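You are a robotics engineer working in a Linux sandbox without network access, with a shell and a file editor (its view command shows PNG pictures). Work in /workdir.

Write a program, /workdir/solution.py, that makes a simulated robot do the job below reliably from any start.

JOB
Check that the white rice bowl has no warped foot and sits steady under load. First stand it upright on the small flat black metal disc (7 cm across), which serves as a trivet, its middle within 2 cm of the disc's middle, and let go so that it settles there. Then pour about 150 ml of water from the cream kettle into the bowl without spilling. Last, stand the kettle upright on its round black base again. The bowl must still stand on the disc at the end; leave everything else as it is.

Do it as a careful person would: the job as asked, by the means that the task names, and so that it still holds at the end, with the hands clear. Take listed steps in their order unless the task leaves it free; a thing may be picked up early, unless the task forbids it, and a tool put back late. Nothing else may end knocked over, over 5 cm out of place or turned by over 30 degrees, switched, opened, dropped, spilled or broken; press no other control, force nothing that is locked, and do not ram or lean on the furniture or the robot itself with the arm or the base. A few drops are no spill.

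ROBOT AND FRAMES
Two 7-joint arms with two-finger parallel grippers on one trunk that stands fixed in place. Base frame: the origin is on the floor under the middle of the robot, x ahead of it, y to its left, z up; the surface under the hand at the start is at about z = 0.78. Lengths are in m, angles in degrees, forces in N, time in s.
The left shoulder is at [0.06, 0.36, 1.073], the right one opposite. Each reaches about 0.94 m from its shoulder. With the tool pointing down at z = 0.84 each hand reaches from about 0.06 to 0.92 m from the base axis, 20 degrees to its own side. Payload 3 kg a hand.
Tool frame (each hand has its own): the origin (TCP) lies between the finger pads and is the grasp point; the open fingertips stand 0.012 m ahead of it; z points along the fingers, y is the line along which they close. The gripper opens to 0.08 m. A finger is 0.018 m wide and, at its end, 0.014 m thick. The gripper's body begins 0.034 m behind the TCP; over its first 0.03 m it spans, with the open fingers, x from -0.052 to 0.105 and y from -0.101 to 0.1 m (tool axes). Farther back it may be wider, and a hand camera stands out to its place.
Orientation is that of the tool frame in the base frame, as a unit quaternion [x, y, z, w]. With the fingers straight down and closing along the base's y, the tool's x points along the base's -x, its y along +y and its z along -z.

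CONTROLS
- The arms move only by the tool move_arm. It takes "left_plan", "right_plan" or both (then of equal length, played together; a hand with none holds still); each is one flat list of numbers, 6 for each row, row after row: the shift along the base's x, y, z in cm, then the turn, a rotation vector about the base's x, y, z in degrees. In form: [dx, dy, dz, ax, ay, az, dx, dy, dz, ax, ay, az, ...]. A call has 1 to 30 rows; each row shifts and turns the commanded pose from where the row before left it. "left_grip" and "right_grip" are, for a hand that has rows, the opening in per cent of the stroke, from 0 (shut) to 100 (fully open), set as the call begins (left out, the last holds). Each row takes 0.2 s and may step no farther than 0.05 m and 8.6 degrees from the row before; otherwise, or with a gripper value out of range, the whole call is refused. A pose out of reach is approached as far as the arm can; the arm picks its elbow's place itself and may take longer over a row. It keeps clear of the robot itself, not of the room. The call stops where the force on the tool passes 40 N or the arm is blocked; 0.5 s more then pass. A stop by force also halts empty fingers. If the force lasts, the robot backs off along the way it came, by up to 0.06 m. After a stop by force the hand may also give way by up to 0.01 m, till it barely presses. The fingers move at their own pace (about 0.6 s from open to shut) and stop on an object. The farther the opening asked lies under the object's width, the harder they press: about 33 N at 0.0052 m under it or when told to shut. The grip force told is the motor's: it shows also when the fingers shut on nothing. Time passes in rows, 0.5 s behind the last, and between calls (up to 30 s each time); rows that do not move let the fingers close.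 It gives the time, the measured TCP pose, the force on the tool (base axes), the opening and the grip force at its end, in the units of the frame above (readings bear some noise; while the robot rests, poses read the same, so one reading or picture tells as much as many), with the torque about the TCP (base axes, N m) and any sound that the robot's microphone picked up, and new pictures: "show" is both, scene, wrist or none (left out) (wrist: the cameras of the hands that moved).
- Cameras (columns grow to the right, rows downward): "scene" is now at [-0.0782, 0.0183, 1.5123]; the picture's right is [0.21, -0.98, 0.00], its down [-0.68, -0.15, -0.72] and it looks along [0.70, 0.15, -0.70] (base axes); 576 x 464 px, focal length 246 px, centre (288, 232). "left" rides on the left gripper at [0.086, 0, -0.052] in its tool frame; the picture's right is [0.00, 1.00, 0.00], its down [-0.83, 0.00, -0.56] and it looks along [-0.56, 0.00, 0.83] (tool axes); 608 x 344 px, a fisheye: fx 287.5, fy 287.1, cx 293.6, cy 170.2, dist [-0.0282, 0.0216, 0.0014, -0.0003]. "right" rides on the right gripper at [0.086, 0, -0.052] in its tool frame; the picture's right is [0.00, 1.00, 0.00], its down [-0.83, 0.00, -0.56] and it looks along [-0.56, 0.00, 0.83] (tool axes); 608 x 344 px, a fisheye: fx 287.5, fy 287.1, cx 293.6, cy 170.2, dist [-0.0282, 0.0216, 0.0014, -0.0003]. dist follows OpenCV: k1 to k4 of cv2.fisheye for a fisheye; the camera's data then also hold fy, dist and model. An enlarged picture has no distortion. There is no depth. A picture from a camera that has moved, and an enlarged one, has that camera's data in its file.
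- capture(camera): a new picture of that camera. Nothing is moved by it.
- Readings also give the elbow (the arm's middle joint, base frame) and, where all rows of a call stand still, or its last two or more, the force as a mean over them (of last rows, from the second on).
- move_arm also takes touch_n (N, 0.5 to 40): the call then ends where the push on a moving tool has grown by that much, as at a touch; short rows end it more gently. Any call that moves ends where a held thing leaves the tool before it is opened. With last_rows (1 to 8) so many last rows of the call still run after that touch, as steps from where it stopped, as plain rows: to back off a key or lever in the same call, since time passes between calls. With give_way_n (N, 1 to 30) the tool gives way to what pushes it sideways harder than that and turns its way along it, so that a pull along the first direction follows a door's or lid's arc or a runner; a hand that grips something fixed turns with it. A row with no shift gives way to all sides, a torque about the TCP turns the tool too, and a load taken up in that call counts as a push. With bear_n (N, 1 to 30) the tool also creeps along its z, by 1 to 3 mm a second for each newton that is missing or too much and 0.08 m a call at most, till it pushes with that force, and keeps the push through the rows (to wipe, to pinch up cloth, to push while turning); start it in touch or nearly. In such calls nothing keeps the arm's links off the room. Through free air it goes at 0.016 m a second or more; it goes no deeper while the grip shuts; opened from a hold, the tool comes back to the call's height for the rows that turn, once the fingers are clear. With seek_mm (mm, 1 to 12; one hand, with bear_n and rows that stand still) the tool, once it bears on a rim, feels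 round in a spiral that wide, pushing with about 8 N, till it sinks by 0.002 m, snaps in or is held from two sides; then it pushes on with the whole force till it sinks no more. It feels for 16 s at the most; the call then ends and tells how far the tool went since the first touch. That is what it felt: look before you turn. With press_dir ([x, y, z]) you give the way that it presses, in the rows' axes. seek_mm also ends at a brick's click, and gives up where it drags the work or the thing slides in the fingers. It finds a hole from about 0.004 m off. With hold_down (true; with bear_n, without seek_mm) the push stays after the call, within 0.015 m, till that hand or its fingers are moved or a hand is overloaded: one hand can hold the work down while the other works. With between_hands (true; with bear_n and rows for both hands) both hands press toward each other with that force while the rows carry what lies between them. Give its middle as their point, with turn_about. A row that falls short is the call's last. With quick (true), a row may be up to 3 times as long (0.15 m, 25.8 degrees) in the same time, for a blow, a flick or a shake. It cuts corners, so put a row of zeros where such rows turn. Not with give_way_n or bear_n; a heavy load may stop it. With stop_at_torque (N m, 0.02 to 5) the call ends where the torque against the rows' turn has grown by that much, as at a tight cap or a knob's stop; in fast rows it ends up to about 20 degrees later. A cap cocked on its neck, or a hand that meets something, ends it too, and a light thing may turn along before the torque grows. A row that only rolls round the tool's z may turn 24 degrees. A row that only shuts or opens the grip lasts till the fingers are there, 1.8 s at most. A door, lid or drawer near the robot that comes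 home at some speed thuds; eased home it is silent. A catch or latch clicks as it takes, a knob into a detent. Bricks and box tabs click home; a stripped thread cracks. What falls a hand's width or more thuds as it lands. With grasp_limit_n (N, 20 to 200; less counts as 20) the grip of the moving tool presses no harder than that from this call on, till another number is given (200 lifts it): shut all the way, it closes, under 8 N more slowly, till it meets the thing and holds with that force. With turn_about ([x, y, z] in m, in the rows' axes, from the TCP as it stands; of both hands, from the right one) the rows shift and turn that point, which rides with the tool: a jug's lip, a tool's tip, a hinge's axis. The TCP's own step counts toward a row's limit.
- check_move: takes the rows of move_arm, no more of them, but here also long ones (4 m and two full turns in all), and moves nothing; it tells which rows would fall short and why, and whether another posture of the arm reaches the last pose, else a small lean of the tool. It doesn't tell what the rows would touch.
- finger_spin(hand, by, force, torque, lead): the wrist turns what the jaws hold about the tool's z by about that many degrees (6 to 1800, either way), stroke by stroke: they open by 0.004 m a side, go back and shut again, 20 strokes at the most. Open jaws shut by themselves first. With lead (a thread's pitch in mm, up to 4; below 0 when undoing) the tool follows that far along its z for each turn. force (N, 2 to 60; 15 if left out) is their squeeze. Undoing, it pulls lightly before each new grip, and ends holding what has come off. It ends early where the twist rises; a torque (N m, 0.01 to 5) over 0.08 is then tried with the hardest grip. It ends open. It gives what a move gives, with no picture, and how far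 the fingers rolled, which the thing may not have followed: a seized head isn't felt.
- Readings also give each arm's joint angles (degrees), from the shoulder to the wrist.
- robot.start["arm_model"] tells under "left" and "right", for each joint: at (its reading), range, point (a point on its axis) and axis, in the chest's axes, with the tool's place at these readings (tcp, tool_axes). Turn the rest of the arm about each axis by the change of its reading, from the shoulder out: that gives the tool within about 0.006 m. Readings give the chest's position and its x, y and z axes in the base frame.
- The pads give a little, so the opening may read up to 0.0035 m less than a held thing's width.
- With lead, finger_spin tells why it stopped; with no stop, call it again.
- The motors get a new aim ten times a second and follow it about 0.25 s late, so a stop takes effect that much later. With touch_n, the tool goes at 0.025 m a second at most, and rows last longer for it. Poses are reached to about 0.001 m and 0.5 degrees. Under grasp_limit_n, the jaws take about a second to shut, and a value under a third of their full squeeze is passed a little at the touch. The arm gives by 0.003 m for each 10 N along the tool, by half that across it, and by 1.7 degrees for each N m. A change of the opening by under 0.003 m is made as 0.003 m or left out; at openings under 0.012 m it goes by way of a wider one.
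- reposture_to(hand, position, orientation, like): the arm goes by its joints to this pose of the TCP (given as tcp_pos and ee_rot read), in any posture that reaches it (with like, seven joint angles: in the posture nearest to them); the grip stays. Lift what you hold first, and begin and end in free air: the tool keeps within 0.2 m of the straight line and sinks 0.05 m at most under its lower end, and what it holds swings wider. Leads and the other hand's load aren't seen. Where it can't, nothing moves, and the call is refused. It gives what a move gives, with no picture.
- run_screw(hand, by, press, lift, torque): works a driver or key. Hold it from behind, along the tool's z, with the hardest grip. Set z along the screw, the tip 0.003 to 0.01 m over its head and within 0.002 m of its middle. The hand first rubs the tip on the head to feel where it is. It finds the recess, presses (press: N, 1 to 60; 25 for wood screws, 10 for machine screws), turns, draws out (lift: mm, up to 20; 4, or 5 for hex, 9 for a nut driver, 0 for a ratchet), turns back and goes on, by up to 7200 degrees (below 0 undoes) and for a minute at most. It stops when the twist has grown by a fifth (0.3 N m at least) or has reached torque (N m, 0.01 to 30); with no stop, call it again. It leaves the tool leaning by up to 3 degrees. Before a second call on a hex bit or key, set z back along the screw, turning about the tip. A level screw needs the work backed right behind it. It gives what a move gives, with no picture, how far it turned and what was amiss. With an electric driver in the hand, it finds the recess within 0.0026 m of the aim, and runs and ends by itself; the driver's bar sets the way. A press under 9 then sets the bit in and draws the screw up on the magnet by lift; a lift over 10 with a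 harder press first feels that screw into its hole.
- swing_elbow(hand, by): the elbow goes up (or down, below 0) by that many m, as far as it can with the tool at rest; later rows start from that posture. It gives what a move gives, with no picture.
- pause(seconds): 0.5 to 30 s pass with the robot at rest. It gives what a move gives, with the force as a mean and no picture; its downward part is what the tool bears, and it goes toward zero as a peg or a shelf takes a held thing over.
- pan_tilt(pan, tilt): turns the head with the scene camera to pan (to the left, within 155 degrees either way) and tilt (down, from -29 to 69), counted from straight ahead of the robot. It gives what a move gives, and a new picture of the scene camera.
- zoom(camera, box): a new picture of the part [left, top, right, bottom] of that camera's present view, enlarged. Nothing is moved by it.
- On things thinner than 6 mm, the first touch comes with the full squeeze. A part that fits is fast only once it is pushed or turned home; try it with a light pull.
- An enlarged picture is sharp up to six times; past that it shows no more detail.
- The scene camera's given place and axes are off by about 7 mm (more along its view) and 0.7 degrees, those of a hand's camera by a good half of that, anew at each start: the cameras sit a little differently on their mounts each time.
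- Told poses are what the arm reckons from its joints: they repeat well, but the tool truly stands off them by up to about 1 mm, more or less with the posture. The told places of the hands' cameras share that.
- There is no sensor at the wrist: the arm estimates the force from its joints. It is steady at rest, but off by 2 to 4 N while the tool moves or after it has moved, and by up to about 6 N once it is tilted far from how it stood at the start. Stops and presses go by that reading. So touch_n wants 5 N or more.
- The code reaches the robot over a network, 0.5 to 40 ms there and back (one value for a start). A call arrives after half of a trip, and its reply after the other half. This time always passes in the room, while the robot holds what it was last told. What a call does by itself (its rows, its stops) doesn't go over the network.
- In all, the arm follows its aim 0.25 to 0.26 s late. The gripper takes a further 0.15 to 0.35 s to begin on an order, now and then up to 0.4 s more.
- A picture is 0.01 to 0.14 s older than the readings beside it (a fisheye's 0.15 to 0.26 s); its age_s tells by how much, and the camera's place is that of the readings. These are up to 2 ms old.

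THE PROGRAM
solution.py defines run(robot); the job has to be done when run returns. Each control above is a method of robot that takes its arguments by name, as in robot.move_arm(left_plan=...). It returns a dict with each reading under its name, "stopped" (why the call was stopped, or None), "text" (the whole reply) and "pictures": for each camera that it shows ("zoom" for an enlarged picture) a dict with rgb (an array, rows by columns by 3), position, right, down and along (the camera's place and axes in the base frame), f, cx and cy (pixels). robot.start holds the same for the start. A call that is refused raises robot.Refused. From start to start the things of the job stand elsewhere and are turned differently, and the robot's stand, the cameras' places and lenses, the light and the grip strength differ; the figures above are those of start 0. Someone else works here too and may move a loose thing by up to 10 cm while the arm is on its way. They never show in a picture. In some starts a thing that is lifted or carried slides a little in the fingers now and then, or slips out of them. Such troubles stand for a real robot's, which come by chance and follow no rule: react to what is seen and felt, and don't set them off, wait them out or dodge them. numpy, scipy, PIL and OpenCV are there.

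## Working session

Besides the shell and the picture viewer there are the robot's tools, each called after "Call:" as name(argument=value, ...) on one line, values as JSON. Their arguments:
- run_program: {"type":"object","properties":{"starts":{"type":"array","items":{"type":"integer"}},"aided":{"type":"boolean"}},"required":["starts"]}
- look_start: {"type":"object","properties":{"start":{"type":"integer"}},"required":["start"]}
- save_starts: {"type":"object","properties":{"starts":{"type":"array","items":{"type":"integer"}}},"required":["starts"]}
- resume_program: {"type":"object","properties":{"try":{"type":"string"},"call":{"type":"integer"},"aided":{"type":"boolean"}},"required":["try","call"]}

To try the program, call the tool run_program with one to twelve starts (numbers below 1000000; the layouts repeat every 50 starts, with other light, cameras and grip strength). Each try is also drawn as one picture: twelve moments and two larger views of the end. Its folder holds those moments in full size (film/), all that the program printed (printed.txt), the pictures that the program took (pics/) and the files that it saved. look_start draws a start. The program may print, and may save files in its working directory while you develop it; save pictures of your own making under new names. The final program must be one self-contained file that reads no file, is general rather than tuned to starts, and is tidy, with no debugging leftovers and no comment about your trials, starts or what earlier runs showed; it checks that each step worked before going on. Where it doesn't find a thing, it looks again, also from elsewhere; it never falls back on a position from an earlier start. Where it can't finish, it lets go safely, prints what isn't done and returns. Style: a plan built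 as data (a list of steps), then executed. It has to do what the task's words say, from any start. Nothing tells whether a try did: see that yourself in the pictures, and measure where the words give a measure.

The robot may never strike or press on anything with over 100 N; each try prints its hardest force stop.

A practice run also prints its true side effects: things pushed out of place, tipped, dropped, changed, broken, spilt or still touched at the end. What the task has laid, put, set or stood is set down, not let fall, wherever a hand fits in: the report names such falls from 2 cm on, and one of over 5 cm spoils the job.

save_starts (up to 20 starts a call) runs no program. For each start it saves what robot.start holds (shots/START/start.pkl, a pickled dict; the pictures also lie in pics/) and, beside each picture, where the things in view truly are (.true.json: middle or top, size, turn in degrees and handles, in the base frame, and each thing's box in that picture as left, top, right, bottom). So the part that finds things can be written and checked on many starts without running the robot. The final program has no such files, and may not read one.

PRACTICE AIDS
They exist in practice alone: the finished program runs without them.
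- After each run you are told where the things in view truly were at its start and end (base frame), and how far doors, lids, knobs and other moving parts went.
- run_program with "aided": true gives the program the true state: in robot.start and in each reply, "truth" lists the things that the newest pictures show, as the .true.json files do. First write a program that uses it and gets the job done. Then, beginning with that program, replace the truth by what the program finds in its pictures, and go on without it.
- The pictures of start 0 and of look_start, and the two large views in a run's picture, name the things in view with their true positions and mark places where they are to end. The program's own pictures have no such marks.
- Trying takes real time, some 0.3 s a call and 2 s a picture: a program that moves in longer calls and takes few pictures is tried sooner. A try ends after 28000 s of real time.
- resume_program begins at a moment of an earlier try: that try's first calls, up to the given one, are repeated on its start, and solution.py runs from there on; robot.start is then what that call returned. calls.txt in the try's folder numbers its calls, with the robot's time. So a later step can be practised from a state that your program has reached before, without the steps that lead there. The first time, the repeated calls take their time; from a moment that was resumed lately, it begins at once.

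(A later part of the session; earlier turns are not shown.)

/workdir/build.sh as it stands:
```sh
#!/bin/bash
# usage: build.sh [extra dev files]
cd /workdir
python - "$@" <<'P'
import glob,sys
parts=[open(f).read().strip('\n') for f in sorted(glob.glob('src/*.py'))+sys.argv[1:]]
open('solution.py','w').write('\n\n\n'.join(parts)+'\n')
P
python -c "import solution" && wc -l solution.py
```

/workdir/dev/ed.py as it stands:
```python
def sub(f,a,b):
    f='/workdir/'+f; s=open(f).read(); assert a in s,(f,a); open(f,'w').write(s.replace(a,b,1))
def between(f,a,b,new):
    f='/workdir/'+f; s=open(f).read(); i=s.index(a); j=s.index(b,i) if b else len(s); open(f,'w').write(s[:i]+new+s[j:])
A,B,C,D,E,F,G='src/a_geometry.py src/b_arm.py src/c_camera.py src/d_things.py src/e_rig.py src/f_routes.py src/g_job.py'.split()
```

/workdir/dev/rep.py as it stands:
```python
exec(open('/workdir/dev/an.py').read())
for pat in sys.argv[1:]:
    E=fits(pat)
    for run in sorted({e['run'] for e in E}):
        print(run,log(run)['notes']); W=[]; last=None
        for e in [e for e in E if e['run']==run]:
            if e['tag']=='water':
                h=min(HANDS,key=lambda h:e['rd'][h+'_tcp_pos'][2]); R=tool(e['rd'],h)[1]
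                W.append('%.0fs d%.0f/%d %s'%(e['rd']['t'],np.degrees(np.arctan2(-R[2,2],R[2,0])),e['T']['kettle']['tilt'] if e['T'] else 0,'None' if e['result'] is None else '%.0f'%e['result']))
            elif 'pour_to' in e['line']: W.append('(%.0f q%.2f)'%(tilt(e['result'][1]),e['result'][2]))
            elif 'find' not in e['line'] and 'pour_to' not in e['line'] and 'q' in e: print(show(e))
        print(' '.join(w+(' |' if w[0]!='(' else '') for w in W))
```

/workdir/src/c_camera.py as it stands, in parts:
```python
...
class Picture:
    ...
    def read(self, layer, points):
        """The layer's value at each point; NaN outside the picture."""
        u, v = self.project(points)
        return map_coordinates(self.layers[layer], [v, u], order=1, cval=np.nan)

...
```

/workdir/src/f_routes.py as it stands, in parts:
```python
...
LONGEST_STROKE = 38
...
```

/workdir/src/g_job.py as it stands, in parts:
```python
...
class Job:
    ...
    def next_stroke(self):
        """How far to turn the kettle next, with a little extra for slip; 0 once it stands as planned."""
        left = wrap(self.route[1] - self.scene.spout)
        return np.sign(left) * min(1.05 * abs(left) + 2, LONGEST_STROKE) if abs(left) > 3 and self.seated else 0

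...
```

Call:
run_program(starts=[111,112,114,115,116,117,119,120,122,123,124], aided=true)

```text
start 111: the program ran to its end; ended at 282 s after 164 calls; force stops 0; side effects: none; picture: runs/035_start111/film.png
truly, at the start (base frame, m): rice bowl middle [0.664, 0.042, 0.812], turned 53.0 degrees; burner cap middle [0.342, 0.037, 0.788], turned 136.0 degrees; kettle middle [0.79, -0.193, 0.894], turned -90.0 degrees; urn lid middle [0.691, -0.51, 1.187], turned -90.0 degrees; kettle lid middle [0.791, -0.165, 0.995], turned to -0.0 degrees (shut 0.0, open 82.0); urn tap lever middle [0.535, -0.51, 0.953], turned to 0.0 degrees (shut 0.0, open 60.0); kettle switch middle [0.693, -0.217, 0.818], turned to -0.0 degrees (shut 0.0, open 14.0); sponge middle [0.53, -0.25, 0.795]; urn heat dial middle [0.582, -0.45, 0.831], turned to 180.0 degrees (shut 180.0, open 0.0); mug middle [0.713, 0.322, 0.828], turned -80.0 degrees; urn middle [0.665, -0.51, 0.975], turned -90.0 degrees; mug middle [0.846, 0.197, 0.828], turned -103.0 degrees; kettle base middle [0.79, -0.162, 0.791], turned -90.0 degrees; mug middle [0.851, 0.071, 0.828], turned -86.0 degrees
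truly, at the end (base frame, m): rice bowl middle [0.347, 0.033, 0.828], turned 74.0 degrees; burner cap middle [0.342, 0.037, 0.788], turned 136.0 degrees; kettle middle [0.772, -0.137, 0.894], turned 128.0 degrees; urn lid middle [0.691, -0.51, 1.187], turned -90.0 degrees; urn tap lever middle [0.535, -0.51, 0.953], turned to 0.0 degrees (shut 0.0, open 60.0); microwave power dial middle [0.59, 0.597, 0.974], turned to 180.0 degrees (shut 0.0, open 180.0)
truly, parts that move: kettle lid turns from 0 (shut) to 82 (open) degrees: -0 at the start, -0 to 2.7 on the way, -0 at the end; urn tap lever turns from 0 (shut) to 60 (open) degrees: 0 at the start, 0 to 0 on the way, 0 at the end; kettle switch turns from 0 (shut) to 14 (open) degrees: -0 at the start, -0 to -0 on the way, 0 at the end; urn heat dial turns from 180 (shut) to 0 (open) degrees: 180 at the start, 180 to 180 on the way, 180 at the end; microwave power dial turns from 0 (shut) to 180 (open) degrees: 180 at the start, 180 to 180 on the way, 180 at the end; tea table right drawer slides from 0 (shut) to 320 (open) mm: 0 at the start, 0 to 0 on the way, 0 at the end; microwave timer dial turns from 0 (shut) to 300 (open) degrees: -0 at the start, -0 to -0 on the way, -0 at the end
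seat touch [-7.5]; Done: the bowl stands on the disc with about 146 ml, the kettle on its base.
end t 281.7 calls 164

start 112: the program ran to its end; ended at 385 s after 264 calls; force stops 0; side effects: none; picture: runs/035_start112/film.png
truly, at the start (base frame, m): rice bowl middle [0.571, 0.076, 0.812], turned 3.0 degrees; burner cap middle [0.373, 0.214, 0.788], turned 106.0 degrees; kettle middle [0.79, -0.156, 0.894], turned -90.0 degrees; kettle lid middle [0.791, -0.128, 0.995], turned to -0.0 degrees (shut 0.0, open 82.0); kettle switch middle [0.693, -0.18, 0.818], turned to -0.0 degrees (shut 0.0, open 14.0); microwave power dial middle [0.59, 0.497, 0.974], turned to 180.0 degrees (shut 0.0, open 180.0); sponge middle [0.53, -0.35, 0.795]; mug middle [0.713, 0.359, 0.828], turned -80.0 degrees; microwave timer dial middle [0.59, 0.497, 0.877], turned to -0.0 degrees (shut 0.0, open 300.0); kettle base middle [0.79, -0.125, 0.791], turned -90.0 degrees; mug middle [0.846, 0.234, 0.828], turned -103.0 degrees; mug middle [0.851, 0.108, 0.828], turned -86.0 degrees; mug middle [0.849, 0.358, 0.828], turned -92.0 degrees; urn tap lever middle [0.535, -0.61, 0.953], turned to 0.0 degrees (shut 0.0, open 60.0); urn heat dial middle [0.582, -0.55, 0.831], turned to 180.0 degrees (shut 180.0, open 0.0); urn lid middle [0.691, -0.61, 1.187], turned -90.0 degrees
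truly, at the end (base frame, m): rice bowl middle [0.378, 0.216, 0.828], turned 28.0 degrees; burner cap middle [0.373, 0.214, 0.788], turned 106.0 degrees; kettle middle [0.778, -0.101, 0.894], turned 125.0 degrees; urn lid middle [0.691, -0.61, 1.187], turned -90.0 degrees; urn tap lever middle [0.535, -0.61, 0.953], turned to 0.0 degrees (shut 0.0, open 60.0); microwave power dial middle [0.59, 0.497, 0.974], turned to 180.0 degrees (shut 0.0, open 180.0)
truly, parts that move: kettle lid turns from 0 (shut) to 82 (open) degrees: -0 at the start, -0 to 2 on the way, -0 at the end; kettle switch turns from 0 (shut) to 14 (open) degrees: -0 at the start, -0 to -0 on the way, 0 at the end; microwave power dial turns from 0 (shut) to 180 (open) degrees: 180 at the start, 180 to 180 on the way, 180 at the end; microwave timer dial turns from 0 (shut) to 300 (open) degrees: -0 at the start, -0 to -0 on the way, -0 at the end; urn tap lever turns from 0 (shut) to 60 (open) degrees: 0 at the start, 0 to 0 on the way, 0 at the end; urn heat dial turns from 180 (shut) to 0 (open) degrees: 180 at the start, 180 to 180 on the way, 180 at the end; lunch box lid turns from 0 (shut) to 105 (open) degrees: -0 at the start, -0 to -0 on the way, -0 at the end; tea table left drawer slides from 0 (shut) to 320 (open) mm: -0 at the start, -0 to -0 on the way, -0 at the end
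MOVED rice bowl [0.571, 0.076, 0.812] [0.619, 0.035, 0.812] call 13 t 22.0 [0.11 0.78]
MOVED rice bowl [0.619, 0.035, 0.812] [0.639, 0.017, 0.812] call 14 t 22.9 [0.13 0.78]
Could not pick up the bowl: the bowl is not where it should be.
seat touch [-2.0]; Done: the bowl stands on the disc with about 151 ml, the kettle on its base.
end t 384.1 calls 264

start 114: the program ran to its end; ended at 279 s after 172 calls; force stops 0; side effects: none; picture: runs/035_start114/film.png
truly, at the start (base frame, m): rice bowl middle [0.566, 0.415, 0.812], turned 62.0 degrees; burner cap middle [0.337, 0.394, 0.788], turned 174.0 degrees; kettle middle [0.828, -0.123, 0.894], turned -90.0 degrees; kettle lid middle [0.829, -0.095, 0.995], turned to -0.0 degrees (shut 0.0, open 82.0); microwave power dial middle [0.59, 0.597, 0.974], turned to 180.0 degrees (shut 0.0, open 180.0); kettle switch middle [0.731, -0.147, 0.818], turned to -0.0 degrees (shut 0.0, open 14.0); microwave timer dial middle [0.59, 0.597, 0.877], turned to -0.0 degrees (shut 0.0, open 300.0); sponge middle [0.53, -0.25, 0.795]; kettle base middle [0.828, -0.092, 0.791], turned -90.0 degrees
truly, at the end (base frame, m): rice bowl middle [0.333, 0.393, 0.828], turned 1.0 degrees; burner cap middle [0.337, 0.394, 0.788], turned 174.0 degrees; kettle middle [0.796, -0.091, 0.894], turned 178.0 degrees; urn lid middle [0.691, -0.51, 1.187], turned -90.0 degrees; urn tap lever middle [0.535, -0.51, 0.953], turned to 0.0 degrees (shut 0.0, open 60.0); microwave power dial middle [0.59, 0.597, 0.974], turned to 180.0 degrees (shut 0.0, open 180.0)
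truly, parts that move: kettle lid turns from 0 (shut) to 82 (open) degrees: -0 at the start, -0 to 2.4 on the way, -0 at the end; microwave power dial turns from 0 (shut) to 180 (open) degrees: 180 at the start, 180 to 180 on the way, 180 at the end; kettle switch turns from 0 (shut) to 14 (open) degrees: -0 at the start, -0 to -0 on the way, 0 at the end; microwave timer dial turns from 0 (shut) to 300 (open) degrees: -0 at the start, -0 to -0 on the way, -0 at the end; urn tap lever turns from 0 (shut) to 60 (open) degrees: 0 at the start, 0 to 0 on the way, 0 at the end; lunch box lid turns from 0 (shut) to 105 (open) degrees: -0 at the start, -0 to -0 on the way, -0 at the end; microwave door turns from 0 (shut) to 100 (open) degrees: 0 at the start, 0 to 0 on the way, 0 at the end; tea table left drawer slides from 0 (shut) to 320 (open) mm: -0 at the start, -0 to -0 on the way, -0 at the end
seat touch [-6.0]; Done: the bowl stands on the disc with about 147 ml, the kettle on its base.
end t 278.6 calls 172

start 115: the program ran to its end; ended at 293 s after 189 calls; force stops 0; side effects: none; picture: runs/035_start115/film.png
truly, at the start (base frame, m): rice bowl middle [0.415, 0.208, 0.812], turned -119.0 degrees; burner cap middle [0.42, 0.013, 0.788], turned 16.0 degrees; kettle middle [0.754, -0.223, 0.894], turned -90.0 degrees; kettle lid middle [0.755, -0.195, 0.995], turned to -0.0 degrees (shut 0.0, open 82.0); kettle switch middle [0.657, -0.247, 0.818], turned to -0.0 degrees (shut 0.0, open 14.0); sponge middle [0.53, -0.35, 0.795]; urn lid middle [0.691, -0.61, 1.187], turned -90.0 degrees; microwave power dial middle [0.59, 0.497, 0.974], turned to 180.0 degrees (shut 0.0, open 180.0); urn tap lever middle [0.535, -0.61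, 0.953], turned to 0.0 degrees (shut 0.0, open 60.0); mug middle [0.677, 0.292, 0.828], turned -80.0 degrees; kettle base middle [0.754, -0.192, 0.791], turned -90.0 degrees; urn heat dial middle [0.582, -0.55, 0.831], turned to 180.0 degrees (shut 180.0, open 0.0); microwave timer dial middle [0.59, 0.497, 0.877], turned to -0.0 degrees (shut 0.0, open 300.0)
truly, at the end (base frame, m): rice bowl middle [0.419, 0.007, 0.828], turned -156.0 degrees; burner cap middle [0.42, 0.013, 0.788], turned 15.0 degrees; kettle middle [0.737, -0.166, 0.894], turned 124.0 degrees; urn lid middle [0.691, -0.61, 1.187], turned -90.0 degrees; urn tap lever middle [0.535, -0.61, 0.953], turned to 0.0 degrees (shut 0.0, open 60.0); microwave power dial middle [0.59, 0.497, 0.974], turned to 180.0 degrees (shut 0.0, open 180.0)
truly, parts that move: kettle lid turns from 0 (shut) to 82 (open) degrees: -0 at the start, -0 to 1.8 on the way, -0 at the end; kettle switch turns from 0 (shut) to 14 (open) degrees: -0 at the start, -0 to -0 on the way, 0 at the end; microwave power dial turns from 0 (shut) to 180 (open) degrees: 180 at the start, 180 to 180 on the way, 180 at the end; urn tap lever turns from 0 (shut) to 60 (open) degrees: 0 at the start, 0 to 0 on the way, 0 at the end; urn heat dial turns from 180 (shut) to 0 (open) degrees: 180 at the start, 180 to 180 on the way, 180 at the end; microwave timer dial turns from 0 (shut) to 300 (open) degrees: -0 at the start, -0 to -0 on the way, -0 at the end
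seat touch [-1.4]; Done: the bowl stands on the disc with about 148 ml, the kettle on its base.
end t 292.4 calls 189

start 116: the program ran to its end; ended at 284 s after 166 calls; force stops 0; side effects: none; picture: runs/035_start116/film.png
truly, at the start (base frame, m): rice bowl middle [0.606, 0.137, 0.812], turned -32.0 degrees; burner cap middle [0.436, 0.174, 0.788], turned 123.0 degrees; kettle middle [0.879, -0.173, 0.894], turned -90.0 degrees; microwave power dial middle [0.64, 0.547, 0.974], turned to 180.0 degrees (shut 0.0, open 180.0); sponge middle [0.58, -0.3, 0.795]; microwave timer dial middle [0.64, 0.547, 0.877], turned to -0.0 degrees (shut 0.0, open 300.0); kettle lid middle [0.88, -0.145, 0.995], turned to -0.0 degrees (shut 0.0, open 82.0); urn tap lever middle [0.585, -0.56, 0.953], turned to 0.0 degrees (shut 0.0, open 60.0); kettle switch middle [0.782, -0.197, 0.818], turned to -0.0 degrees (shut 0.0, open 14.0); mug middle [0.802, 0.342, 0.828], turned -80.0 degrees; urn heat dial middle [0.632, -0.5, 0.831], turned to 180.0 degrees (shut 180.0, open 0.0); urn lid middle [0.741, -0.56, 1.187], turned -90.0 degrees
truly, at the end (base frame, m): rice bowl middle [0.437, 0.171, 0.828], turned -61.0 degrees; burner cap middle [0.436, 0.174, 0.788], turned 123.0 degrees; kettle middle [0.863, -0.117, 0.894], turned 127.0 degrees; urn tap lever middle [0.585, -0.56, 0.953], turned to 0.0 degrees (shut 0.0, open 60.0); urn lid middle [0.741, -0.56, 1.187], turned -90.0 degrees; microwave power dial middle [0.64, 0.547, 0.974], turned to 180.0 degrees (shut 0.0, open 180.0)
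truly, parts that move: microwave power dial turns from 0 (shut) to 180 (open) degrees: 180 at the start, 180 to 180 on the way, 180 at the end; microwave timer dial turns from 0 (shut) to 300 (open) degrees: -0 at the start, -0 to -0 on the way, -0 at the end; kettle lid turns from 0 (shut) to 82 (open) degrees: -0 at the start, -0 to 2.6 on the way, -0 at the end; urn tap lever turns from 0 (shut) to 60 (open) degrees: 0 at the start, 0 to 0 on the way, 0 at the end; kettle switch turns from 0 (shut) to 14 (open) degrees: -0 at the start, -0 to -0 on the way, 0 at the end; urn heat dial turns from 180 (shut) to 0 (open) degrees: 180 at the start, 180 to 180 on the way, 180 at the end; lunch box lid turns from 0 (shut) to 105 (open) degrees: -0 at the start, -0 to -0 on the way, -0 at the end
seat touch [-9.1]; Done: the bowl stands on the disc with about 150 ml, the kettle on its base.
end t 283.5 calls 166

start 117: the program ran to its end; ended at 312 s after 203 calls; force stops 0; side effects: none; picture: runs/035_start117/film.png
truly, at the start (base frame, m): rice bowl middle [0.572, 0.234, 0.812], turned 171.0 degrees; burner cap middle [0.41, 0.186, 0.788], turned 63.0 degrees; kettle middle [0.79, -0.223, 0.894], turned -90.0 degrees; microwave power dial middle [0.59, 0.547, 0.974], turned to 180.0 degrees (shut 0.0, open 180.0); microwave timer dial middle [0.59, 0.547, 0.877], turned to -0.0 degrees (shut 0.0, open 300.0); mug middle [0.713, 0.292, 0.828], turned -80.0 degrees; kettle lid middle [0.791, -0.195, 0.995], turned to -0.0 degrees (shut 0.0, open 82.0); sponge middle [0.53, -0.3, 0.795]; mug middle [0.849, 0.291, 0.828], turned -92.0 degrees; kettle switch middle [0.693, -0.247, 0.818], turned to -0.0 degrees (shut 0.0, open 14.0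); urn lid middle [0.691, -0.56, 1.187], turned -90.0 degrees; urn tap lever middle [0.535, -0.56, 0.953], turned to 0.0 degrees (shut 0.0, open 60.0); mug middle [0.846, 0.167, 0.828], turned -103.0 degrees
truly, at the end (base frame, m): rice bowl middle [0.416, 0.185, 0.828], turned -174.0 degrees; burner cap middle [0.41, 0.186, 0.788], turned 63.0 degrees; kettle middle [0.773, -0.169, 0.894], turned 124.0 degrees; urn lid middle [0.691, -0.56, 1.187], turned -90.0 degrees; urn tap lever middle [0.535, -0.56, 0.953], turned to 0.0 degrees (shut 0.0, open 60.0); microwave power dial middle [0.59, 0.547, 0.974], turned to 180.0 degrees (shut 0.0, open 180.0)
truly, parts that move: microwave power dial turns from 0 (shut) to 180 (open) degrees: 180 at the start, 180 to 180 on the way, 180 at the end; microwave timer dial turns from 0 (shut) to 300 (open) degrees: -0 at the start, -0 to -0 on the way, -0 at the end; kettle lid turns from 0 (shut) to 82 (open) degrees: -0 at the start, -0 to 2.4 on the way, -0 at the end; kettle switch turns from 0 (shut) to 14 (open) degrees: -0 at the start, -0 to -0 on the way, 0 at the end; urn tap lever turns from 0 (shut) to 60 (open) degrees: 0 at the start, 0 to 0 on the way, 0 at the end; urn heat dial turns from 180 (shut) to 0 (open) degrees: 180 at the start, 180 to 180 on the way, 180 at the end; lunch box lid turns from 0 (shut) to 105 (open) degrees: -0 at the start, -0 to -0 on the way, -0 at the end
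MOVED rice bowl [0.572, 0.234, 0.812] [0.569, 0.173, 0.812] call 13 t 19.7 [0.07 0.87]
MOVED rice bowl [0.569, 0.173, 0.812] [0.567, 0.134, 0.812] call 14 t 20.6 [0.08 0.84]
Could not pick up the bowl: the bowl is not where it should be.
seat touch [-5.9]; SHORT 196 ["left hand out of reach, approached as far as the arm can: row 1 (row 1: the arm can't take that pose from this posture; short by 0.0 m and 3.0 degrees)"] [[24.5, 50.7, 7.3, 87.1, 143.7, 52.6, 18.7]]
Done: the bowl stands on the disc with about 149 ml, the kettle on its base.
end t 311.9 calls 203

start 119: the program ran to its end; ended at 262 s after 162 calls; force stops 0; side effects: none; picture: runs/035_start119/film.png
truly, at the start (base frame, m): rice bowl middle [0.526, 0.304, 0.812], turned -21.0 degrees; burner cap middle [0.436, 0.454, 0.788], turned -54.0 degrees; kettle middle [0.79, -0.066, 0.894], turned -90.0 degrees; kettle lid middle [0.791, -0.038, 0.995], turned to -0.0 degrees (shut 0.0, open 82.0); kettle switch middle [0.693, -0.09, 0.818], turned to -0.0 degrees (shut 0.0, open 14.0); kettle base middle [0.79, -0.035, 0.791], turned -90.0 degrees; microwave power dial middle [0.59, 0.597, 0.974], turned to 180.0 degrees (shut 0.0, open 180.0); sponge middle [0.53, -0.25, 0.795]; microwave timer dial middle [0.59, 0.597, 0.877], turned to -0.0 degrees (shut 0.0, open 300.0); urn lid middle [0.691, -0.51, 1.187], turned -90.0 degrees
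truly, at the end (base frame, m): rice bowl middle [0.428, 0.448, 0.828], turned 19.0 degrees; burner cap middle [0.436, 0.454, 0.788], turned -54.0 degrees; kettle middle [0.76, -0.037, 0.894], turned -175.0 degrees; urn lid middle [0.691, -0.51, 1.187], turned -90.0 degrees; urn tap lever middle [0.535, -0.51, 0.953], turned to 0.0 degrees (shut 0.0, open 60.0); microwave power dial middle [0.59, 0.597, 0.974], turned to 180.0 degrees (shut 0.0, open 180.0)
truly, parts that move: kettle lid turns from 0 (shut) to 82 (open) degrees: -0 at the start, -0 to 2.1 on the way, -0 at the end; kettle switch turns from 0 (shut) to 14 (open) degrees: -0 at the start, -0 to -0 on the way, 0 at the end; microwave power dial turns from 0 (shut) to 180 (open) degrees: 180 at the start, 180 to 180 on the way, 180 at the end; microwave timer dial turns from 0 (shut) to 300 (open) degrees: -0 at the start, -0 to -0 on the way, -0 at the end; urn tap lever turns from 0 (shut) to 60 (open) degrees: 0 at the start, 0 to 0 on the way, 0 at the end; lunch box lid turns from 0 (shut) to 105 (open) degrees: -0 at the start, -0 to -0 on the way, -0 at the end; tea table left drawer slides from 0 (shut) to 320 (open) mm: -0 at the start, -0 to -0 on the way, -0 at the end; urn heat dial turns from 180 (shut) to 0 (open) degrees: 180 at the start, 180 to 180 on the way, 180 at the end
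seat touch [-6.1]; Done: the bowl stands on the disc with about 152 ml, the kettle on its base.
end t 261.5 calls 162

start 120: the program ran to its end; ended at 260 s after 148 calls; force stops 0; side effects: none; picture: runs/035_start120/film.png
truly, at the start (base frame, m): rice bowl middle [0.718, 0.13, 0.812], turned 170.0 degrees; burner cap middle [0.464, 0.32, 0.788], turned -61.0 degrees; kettle middle [0.827, -0.173, 0.894], turned -90.0 degrees; kettle lid middle [0.828, -0.145, 0.995], turned to -0.0 degrees (shut 0.0, open 82.0); sponge middle [0.53, -0.3, 0.795]; microwave power dial middle [0.59, 0.547, 0.974], turned to 180.0 degrees (shut 0.0, open 180.0); kettle switch middle [0.73, -0.197, 0.818], turned to -0.0 degrees (shut 0.0, open 14.0); microwave timer dial middle [0.59, 0.547, 0.877], turned to -0.0 degrees (shut 0.0, open 300.0); urn tap lever middle [0.535, -0.56, 0.953], turned to 0.0 degrees (shut 0.0, open 60.0); urn heat dial middle [0.582, -0.5, 0.831], turned to 180.0 degrees (shut 180.0, open 0.0); urn lid middle [0.691, -0.56, 1.187], turned -90.0 degrees; kettle base middle [0.827, -0.142, 0.791], turned -90.0 degrees; mug middle [0.75, 0.342, 0.828], turned -80.0 degrees
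truly, at the end (base frame, m): rice bowl middle [0.459, 0.317, 0.828], turned -145.0 degrees; burner cap middle [0.464, 0.32, 0.788], turned -61.0 degrees; kettle middle [0.798, -0.141, 0.894], turned 176.0 degrees; urn lid middle [0.691, -0.56, 1.187], turned -90.0 degrees; urn tap lever middle [0.535, -0.56, 0.953], turned to 0.0 degrees (shut 0.0, open 60.0); microwave power dial middle [0.59, 0.547, 0.974], turned to 180.0 degrees (shut 0.0, open 180.0)
truly, parts that move: kettle lid turns from 0 (shut) to 82 (open) degrees: -0 at the start, -0 to 2.9 on the way, -0 at the end; microwave power dial turns from 0 (shut) to 180 (open) degrees: 180 at the start, 180 to 180 on the way, 180 at the end; kettle switch turns from 0 (shut) to 14 (open) degrees: -0 at the start, -0 to -0 on the way, 0 at the end; microwave timer dial turns from 0 (shut) to 300 (open) degrees: -0 at the start, -0 to -0 on the way, -0 at the end; urn tap lever turns from 0 (shut) to 60 (open) degrees: 0 at the start, 0 to 0 on the way, 0 at the end; urn heat dial turns from 180 (shut) to 0 (open) degrees: 180 at the start, 180 to 180 on the way, 180 at the end
seat touch [-0.5]; Done: the bowl stands on the disc with about 152 ml, the kettle on its base.
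end t 259.3 calls 148

start 122: the program ran to its end; ended at 365 s after 205 calls; force stops 0; side effects: none; picture: runs/035_start122/film.png
truly, at the start (base frame, m): rice bowl middle [0.721, 0.114, 0.812], turned 138.0 degrees; burner cap middle [0.414, 0.291, 0.788], turned 82.0 degrees; kettle middle [0.856, -0.173, 0.894], turned -90.0 degrees; kettle lid middle [0.857, -0.145, 0.995], turned to -0.0 degrees (shut 0.0, open 82.0); sponge middle [0.53, -0.3, 0.795]; kettle switch middle [0.759, -0.197, 0.818], turned to -0.0 degrees (shut 0.0, open 14.0); microwave power dial middle [0.59, 0.547, 0.974], turned to 180.0 degrees (shut 0.0, open 180.0); urn lid middle [0.691, -0.56, 1.187], turned -90.0 degrees; urn tap lever middle [0.535, -0.56, 0.953], turned to 0.0 degrees (shut 0.0, open 60.0); microwave timer dial middle [0.59, 0.547, 0.877], turned to -0.0 degrees (shut 0.0, open 300.0); kettle base middle [0.856, -0.142, 0.791], turned -90.0 degrees; urn heat dial middle [0.582, -0.5, 0.831], turned to 180.0 degrees (shut 180.0, open 0.0)
truly, at the end (base frame, m): rice bowl middle [0.412, 0.287, 0.828], turned -170.0 degrees; burner cap middle [0.414, 0.291, 0.788], turned 82.0 degrees; kettle middle [0.836, -0.144, 0.894], turned 180.0 degrees; urn lid middle [0.691, -0.56, 1.187], turned -90.0 degrees; urn tap lever middle [0.535, -0.56, 0.953], turned to 0.0 degrees (shut 0.0, open 60.0); microwave power dial middle [0.59, 0.547, 0.974], turned to 180.0 degrees (shut 0.0, open 180.0)
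truly, parts that move: kettle lid turns from 0 (shut) to 82 (open) degrees: -0 at the start, -0 to 2.4 on the way, -0 at the end; kettle switch turns from 0 (shut) to 14 (open) degrees: -0 at the start, -0 to -0 on the way, 0 at the end; microwave power dial turns from 0 (shut) to 180 (open) degrees: 180 at the start, 180 to 180 on the way, 180 at the end; urn tap lever turns from 0 (shut) to 60 (open) degrees: 0 at the start, 0 to 0 on the way, 0 at the end; microwave timer dial turns from 0 (shut) to 300 (open) degrees: -0 at the start, -0 to -0 on the way, -0 at the end; urn heat dial turns from 180 (shut) to 0 (open) degrees: 180 at the start, 180 to 180 on the way, 180 at the end
seat touch [-7.8]; Done: the bowl stands on the disc with about 153 ml, the kettle on its base.
end t 364.4 calls 205

start 123: the program ran to its end; ended at 280 s after 172 calls; force stops 0; side effects: none; picture: runs/035_start123/film.png
truly, at the start (base frame, m): rice bowl middle [0.62, 0.072, 0.812], turned -160.0 degrees; burner cap middle [0.317, 0.223, 0.788], turned -146.0 degrees; kettle middle [0.79, -0.161, 0.894], turned -90.0 degrees; kettle lid middle [0.791, -0.133, 0.995], turned to -0.0 degrees (shut 0.0, open 82.0); kettle switch middle [0.693, -0.185, 0.818], turned to -0.0 degrees (shut 0.0, open 14.0); sponge middle [0.53, -0.35, 0.795]; microwave power dial middle [0.59, 0.497, 0.974], turned to 180.0 degrees (shut 0.0, open 180.0); mug middle [0.713, 0.354, 0.828], turned -80.0 degrees; microwave timer dial middle [0.59, 0.497, 0.877], turned to -0.0 degrees (shut 0.0, open 300.0); urn lid middle [0.691, -0.61, 1.187], turned -90.0 degrees; urn tap lever middle [0.535, -0.61, 0.953], turned to 0.0 degrees (shut 0.0, open 60.0); kettle base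 middle [0.79, -0.13, 0.791], turned -90.0 degrees; urn heat dial middle [0.582, -0.55, 0.831], turned to 180.0 degrees (shut 180.0, open 0.0); mug middle [0.846, 0.229, 0.828], turned -103.0 degrees; mug middle [0.851, 0.103, 0.828], turned -86.0 degrees
truly, at the end (base frame, m): rice bowl middle [0.315, 0.23, 0.828], turned -115.0 degrees; burner cap middle [0.317, 0.223, 0.788], turned -147.0 degrees; kettle middle [0.76, -0.133, 0.894], turned -176.0 degrees; urn lid middle [0.691, -0.61, 1.187], turned -90.0 degrees; urn tap lever middle [0.535, -0.61, 0.953], turned to 0.0 degrees (shut 0.0, open 60.0); microwave power dial middle [0.59, 0.497, 0.974], turned to 180.0 degrees (shut 0.0, open 180.0)
truly, parts that move: kettle lid turns from 0 (shut) to 82 (open) degrees: -0 at the start, -0 to 2.3 on the way, -0 at the end; kettle switch turns from 0 (shut) to 14 (open) degrees: -0 at the start, -0 to -0 on the way, 0 at the end; microwave power dial turns from 0 (shut) to 180 (open) degrees: 180 at the start, 180 to 180 on the way, 180 at the end; microwave timer dial turns from 0 (shut) to 300 (open) degrees: -0 at the start, -0 to -0 on the way, -0 at the end; urn tap lever turns from 0 (shut) to 60 (open) degrees: 0 at the start, 0 to 0 on the way, 0 at the end; urn heat dial turns from 180 (shut) to 0 (open) degrees: 180 at the start, 180 to 180 on the way, 180 at the end; lunch box lid turns from 0 (shut) to 105 (open) degrees: -0 at the start, -0 to -0 on the way, -0 at the end
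seat touch [-3.3]; Done: the bowl stands on the disc with about 150 ml, the kettle on its base.
end t 279.8 calls 172

start 124: the program ran to its end; ended at 272 s after 151 calls; force stops 0; side effects: none; picture: runs/035_start124/film.png
truly, at the start (base frame, m): rice bowl middle [0.617, 0.254, 0.812], turned 131.0 degrees; burner cap middle [0.332, 0.318, 0.788], turned -19.0 degrees; kettle middle [0.79, -0.044, 0.894], turned -90.0 degrees; kettle lid middle [0.791, -0.016, 0.995], turned to -0.0 degrees (shut 0.0, open 82.0); microwave power dial middle [0.59, 0.597, 0.974], turned to 180.0 degrees (shut 0.0, open 180.0); kettle switch middle [0.693, -0.068, 0.818], turned to -0.0 degrees (shut 0.0, open 14.0); microwave timer dial middle [0.59, 0.597, 0.877], turned to -0.0 degrees (shut 0.0, open 300.0); urn lid middle [0.691, -0.51, 1.187], turned -90.0 degrees; sponge middle [0.53, -0.25, 0.795]; mug middle [0.713, 0.471, 0.828], turned -80.0 degrees; kettle base middle [0.79, -0.013, 0.791], turned -90.0 degrees
truly, at the end (base frame, m): rice bowl middle [0.327, 0.313, 0.828], turned 163.0 degrees; burner cap middle [0.332, 0.318, 0.788], turned -19.0 degrees; kettle middle [0.761, -0.02, 0.894], turned -171.0 degrees; urn lid middle [0.691, -0.51, 1.187], turned -90.0 degrees; urn tap lever middle [0.535, -0.51, 0.953], turned to 0.0 degrees (shut 0.0, open 60.0); microwave power dial middle [0.59, 0.597, 0.974], turned to 180.0 degrees (shut 0.0, open 180.0)
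truly, parts that move: kettle lid turns from 0 (shut) to 82 (open) degrees: -0 at the start, -0 to 1.8 on the way, -0 at the end; microwave power dial turns from 0 (shut) to 180 (open) degrees: 180 at the start, 180 to 180 on the way, 180 at the end; kettle switch turns from 0 (shut) to 14 (open) degrees: -0 at the start, -0 to -0 on the way, 0 at the end; microwave timer dial turns from 0 (shut) to 300 (open) degrees: -0 at the start, -0 to -0 on the way, -0 at the end; urn tap lever turns from 0 (shut) to 60 (open) degrees: 0 at the start, 0 to 0 on the way, 0 at the end; urn heat dial turns from 180 (shut) to 0 (open) degrees: 180 at the start, 180 to 180 on the way, 180 at the end
seat touch [-8.2]; Done: the bowl stands on the disc with about 147 ml, the kettle on its base.
end t 271.6 calls 151
```

```bash
cd /workdir && export OMP_NUM_THREADS=1 && python dev/s2.py 035 | cut -c1-220; python dev/rep.py 035_start122 | grep -v "pour\|^(" | cut -c1-900
```

```text
035_start111 bowl 6mm/3° kettle 1mm/0° z0.894 onset d79/75 122,126,125,132 d82 => 146 | b:l k:l-57 t:r-38 k:l-58 kq0.39
035_start112 bowl 5mm/5° kettle 3mm/0° z0.894 onset d81/77 108,110,112,147 d84 => 127 ; 146,146,145,161 d93 => 151 | b:l b:r k:l-54 t:r-38 t:r-7 k:l-55 kq0.37
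    035 112  9 pick_bowl                bowl   H n5 q0.08 err  -91   73    3   tilt 12.0/0
035_start114 bowl 4mm/3° kettle 0mm/0° z0.894 onset d85/79 127,128,130,145 d89 => 147 | b:l k:l-2 t:r-38 k:l-3 kq0.39
035_start115 bowl 6mm/5° kettle 1mm/0° z0.894 onset d96/80 100,113,120,128 d98 => 135 ; 155,159,161,164 d98 => 148 | b:r k:l-54 t:r-38 k:l-55 kq0.31
    035 115 48 carry_kettle/kettle_foot kettle H n6 q0.39 err    2  -18   29   tilt 30.6/28 yaw 1.3
035_start116 bowl 3mm/3° kettle 3mm/0° z0.894 onset d85/78 125,126,129,134 d90 => 150 | b:l k:l-54 t:r-38 k:l-56 kq0.43
035_start117 bowl 6mm/5° kettle 2mm/0° z0.894 onset d68/74 83,91,111,124 d81 => 117 ; 153,158,159,161 d81 => 149 | b:l b:l k:l-54 t:r-38 k:l-59 kq0.37
    035 117  9 pick_bowl                bowl   H n5 q0.10 err    5   93    7   tilt  1.6/0
    035 117 49 lift_kettle              base   z n3 q0.39 err   -5   -0    0   tilt  0.0/0
035_start119 bowl 10mm/5° kettle 2mm/0° z0.894 onset d96/80 130,129,133,137 d99 => 152 | b:l k:l6 t:r-38 k:l5 kq0.35
035_start120 bowl 6mm/5° kettle 1mm/0° z0.894 onset d93/81 103,113,120,127 d93 => 152 | b:l k:l-4 t:r-38 k:l-4 kq0.43
035_start122 bowl 4mm/3° kettle 2mm/0° z0.894 onset d84/76 98,110,122,131 d96 => 153 | b:l k:l2 t:r-38 t:r5 k:l0 kq0.35
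035_start123 bowl 7mm/5° kettle 2mm/0° z0.894 onset d84/77 126,131,129,140 d97 => 150 | b:r k:l3 t:r-38 k:l3 kq0.41
035_start124 bowl 7mm/5° kettle 3mm/0° z0.894 onset d80/75 124,125,125,132 d83 => 147 | b:r k:l11 t:l-38 k:l10 kq0.39
035 122  8 pick_bowl                bowl   H n2 q0.53 err   -1    1   -1   tilt  0.0/0
035 122  9 pick_bowl                bowl   H n5 q0.37 err   -1    1    1   tilt  1.1/0
035 122 10 place_bowl               disc   H n2 q0.59 err    0    1   -0   tilt  0.0/0
035 122 11 place_bowl/over_disc     bowl   H n4 q0.38 err    1    2    0   tilt  2.1/1
035 122 12 place_bowl/over_disc     bowl   H n4 q0.36 err    1    2    0   tilt  0.4/1
035 122 13 place_bowl               bowl   H n5 q0.51 err   -2    0    4   tilt  3.2/3
035 122 14 place_bowl/bowl_by_head  bowl   z n5 q0.54 err   -9   -2    7   tilt  2.8/3
035 122 15 survey/bowl_stands       bowl   z n5 q0.54 err   -1    2    2   tilt  2.6/3
035 122 22 rn_kettle/look_at_kettle kettle H n3 q0.69 err   -2   -2    0   tilt  0.0/0 yaw -0.4
035 122 23 le/stroke/look_at_kettle kettle H n2 q0.36 err   -0   -2    0   tilt  0.0/0 yaw -0.4
035 122 24 le/stroke/look_at_kettle kettle H n3 q0.69 err   -2   -1    0   tilt  0.0/0 yaw -0.6
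035 122 25 le/stroke/look_at_kettle kettle H n2 q0.30 err    0    1    0   tilt  0.0/0 yaw -0.6
035 122 26 le/stroke/look_at_kettle kettle H n3 q0.61 err   -2   -1    0   tilt  0.0/0 yaw 0.3
035 122 27 le/stroke/look_at_kettle kettle H n2 q0.34 err   -0    0    0   tilt  0.0/0 yaw 0.3
035 122 28 le/stroke/look_at_kettle kettle H n3 q0.58 err   -0   -2    0   tilt  0.0/0 yaw 0.8
035 122 29 le/stroke/look_at_kettle kettle H n2 q0.34 err   -0   -1    0   tilt  0.0/0 yaw 0.8
035 122 30 le/stroke/look_at_kettle kettle H n3 q0.58 err   -3    2    0   tilt  0.0/0 yaw -1.6
035 122 31 rn_kettle/look_at_kettle kettle H n3 q0.57 err   -4    2    0   tilt  0.0/0 yaw -1.7
035 122 32 le/stroke/look_at_kettle kettle H n2 q0.36 err    1    4    0   tilt  0.0/0 yaw -1.7
035 122 33 le/stroke/look_at_kettle kettle H n3 q0.59 err   -0   -2    0   tilt  0.0/0 yaw 0.8
035 122 34 le/stroke/look_at_kettle kettle H n2 q0.33 err    1   -1    0   tilt  0.0/0 yaw 0.8
035 122 35 le/stroke/look_at_kettle kettle H n3 q0.58 err   -4    2    0   tilt  0.0/0 yaw -1.2
035 122 36 le/stroke/look_at_kettle kettle H n2 q0.35 err   -0    4    0   tilt  0.0/0 yaw -1.2
035 122 37 le/stroke/look_at_kettle kettle H n3 q0.59 err   -1   -3    0   tilt  0.0/0 yaw 1.0
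035 122 38 le/stroke/look_at_kettle kettle H n2 q0.33 err    1   -1    0   tilt  0.0/0 yaw 1.0
035 122 39 le/stroke/look_at_kettle kettle H n3 q0.58 err   -0   -2    0   tilt  0.0/0 yaw 0.4
035 122 40 survey/bowl_stands       bowl   z n5 q0.54 err    3    4   -3   tilt  3.4/3
035 122 47 lift_kettle/bowl_by_head bowl   z n5 q0.55 err   -3    1    4   tilt  2.8/3
035 122 48 lift_kettle              base   z n3 q0.44 err    1    3    0   tilt  0.0/0
035 122 49 ft_kettle/look_at_kettle kettle H n3 q0.52 err   -0   -1    0   tilt  0.0/0 yaw -0.0
035 122 50 ft_kettle/look_at_kettle kettle H n3 q0.62 err    0    0    0   tilt  0.0/0 yaw -0.5
035 122 51 lift_kettle              base   H n2 q0.47 err   -0    0    0   tilt  0.0/0
035 122 52 lift_kettle/kettle_foot  kettle H n6 q0.66 err    0   -1    3   tilt  2.7/2 yaw 0.7
035 122 53 lift_kettle/kettle_foot  kettle H n6 q0.66 err    0   -1    3   tilt  2.7/2 yaw 0.7
035 122 54 lift_kettle/kettle_foot  kettle H n6 q0.66 err    0   -1    3   tilt  2.7/2 yaw 0.7
035 122 55 carry_kettle/kettle_foot kettle H n6 q0.57 err    2    0    3   tilt 29.0/28 yaw 0.8
035 122 56 carry_kettle/kettle_foot kettle H n6 q0.57 err    2    1    2   tilt 29.1/28 yaw 0.7
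035 122 57 carry_kettle/kettle_foot kettle H n6 q0.57 err    1    0    2   tilt 29.0/28 yaw 0.7
035 122 58 carry_kettle/tip         kettle H n3 q0.53 err   -1    1    2   tilt 44.4/44 yaw 0.0
035 122 111 return_kettle            base   z n3 q0.57 err    4    2    0   tilt  0.0/0
035 122 112 lower_kettle/kettle_foot kettle H n6 q0.61 err   -1   -1   -0   tilt  8.8/10 yaw 0.0
035 122 113 lower_kettle/kettle_foot kettle H n6 q0.63 err    0   -2    2   tilt  9.8/10 yaw 0.2
035 122 114 lower_kettle/kettle_foot kettle H n6 q0.63 err    0   -2    2   tilt  9.8/10 yaw 0.2
035 122 115 lower_kettle/kettle_foot kettle H n6 q0.68 err    0   -1    4   tilt  0.5/0 yaw 0.8
035 122 116 lower_kettle/kettle_foot kettle H n6 q0.68 err    0   -1    4   tilt  0.5/0 yaw 0.8
035 122 117 lower_kettle/kettle_foot kettle H n6 q0.68 err    0   -1    4   tilt  0.5/0 yaw 0.8
035 122 118 rn_kettle/look_at_kettle kettle H n3 q0.62 err    0    0    0   tilt  0.0/0 yaw -0.4
035 122 119 return_kettle            base   H n2 q0.49 err    0   -0    0   tilt  0.0/0
035 122 120 survey/bowl_stands       bowl   z n5 q0.57 err   -3    0    5   tilt  2.8/3
```

```bash
cd /workdir && cat > /tmp/e.py <<'E'
exec(open('dev/ed.py').read())
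sub(G,'min(1.05 * abs(left) + 2, LONGEST_STROKE)','min(abs(left) + 1, LONGEST_STROKE)')
E
python /tmp/e.py && ./build.sh dev/shim.py
```

```text
1268 solution.py
```

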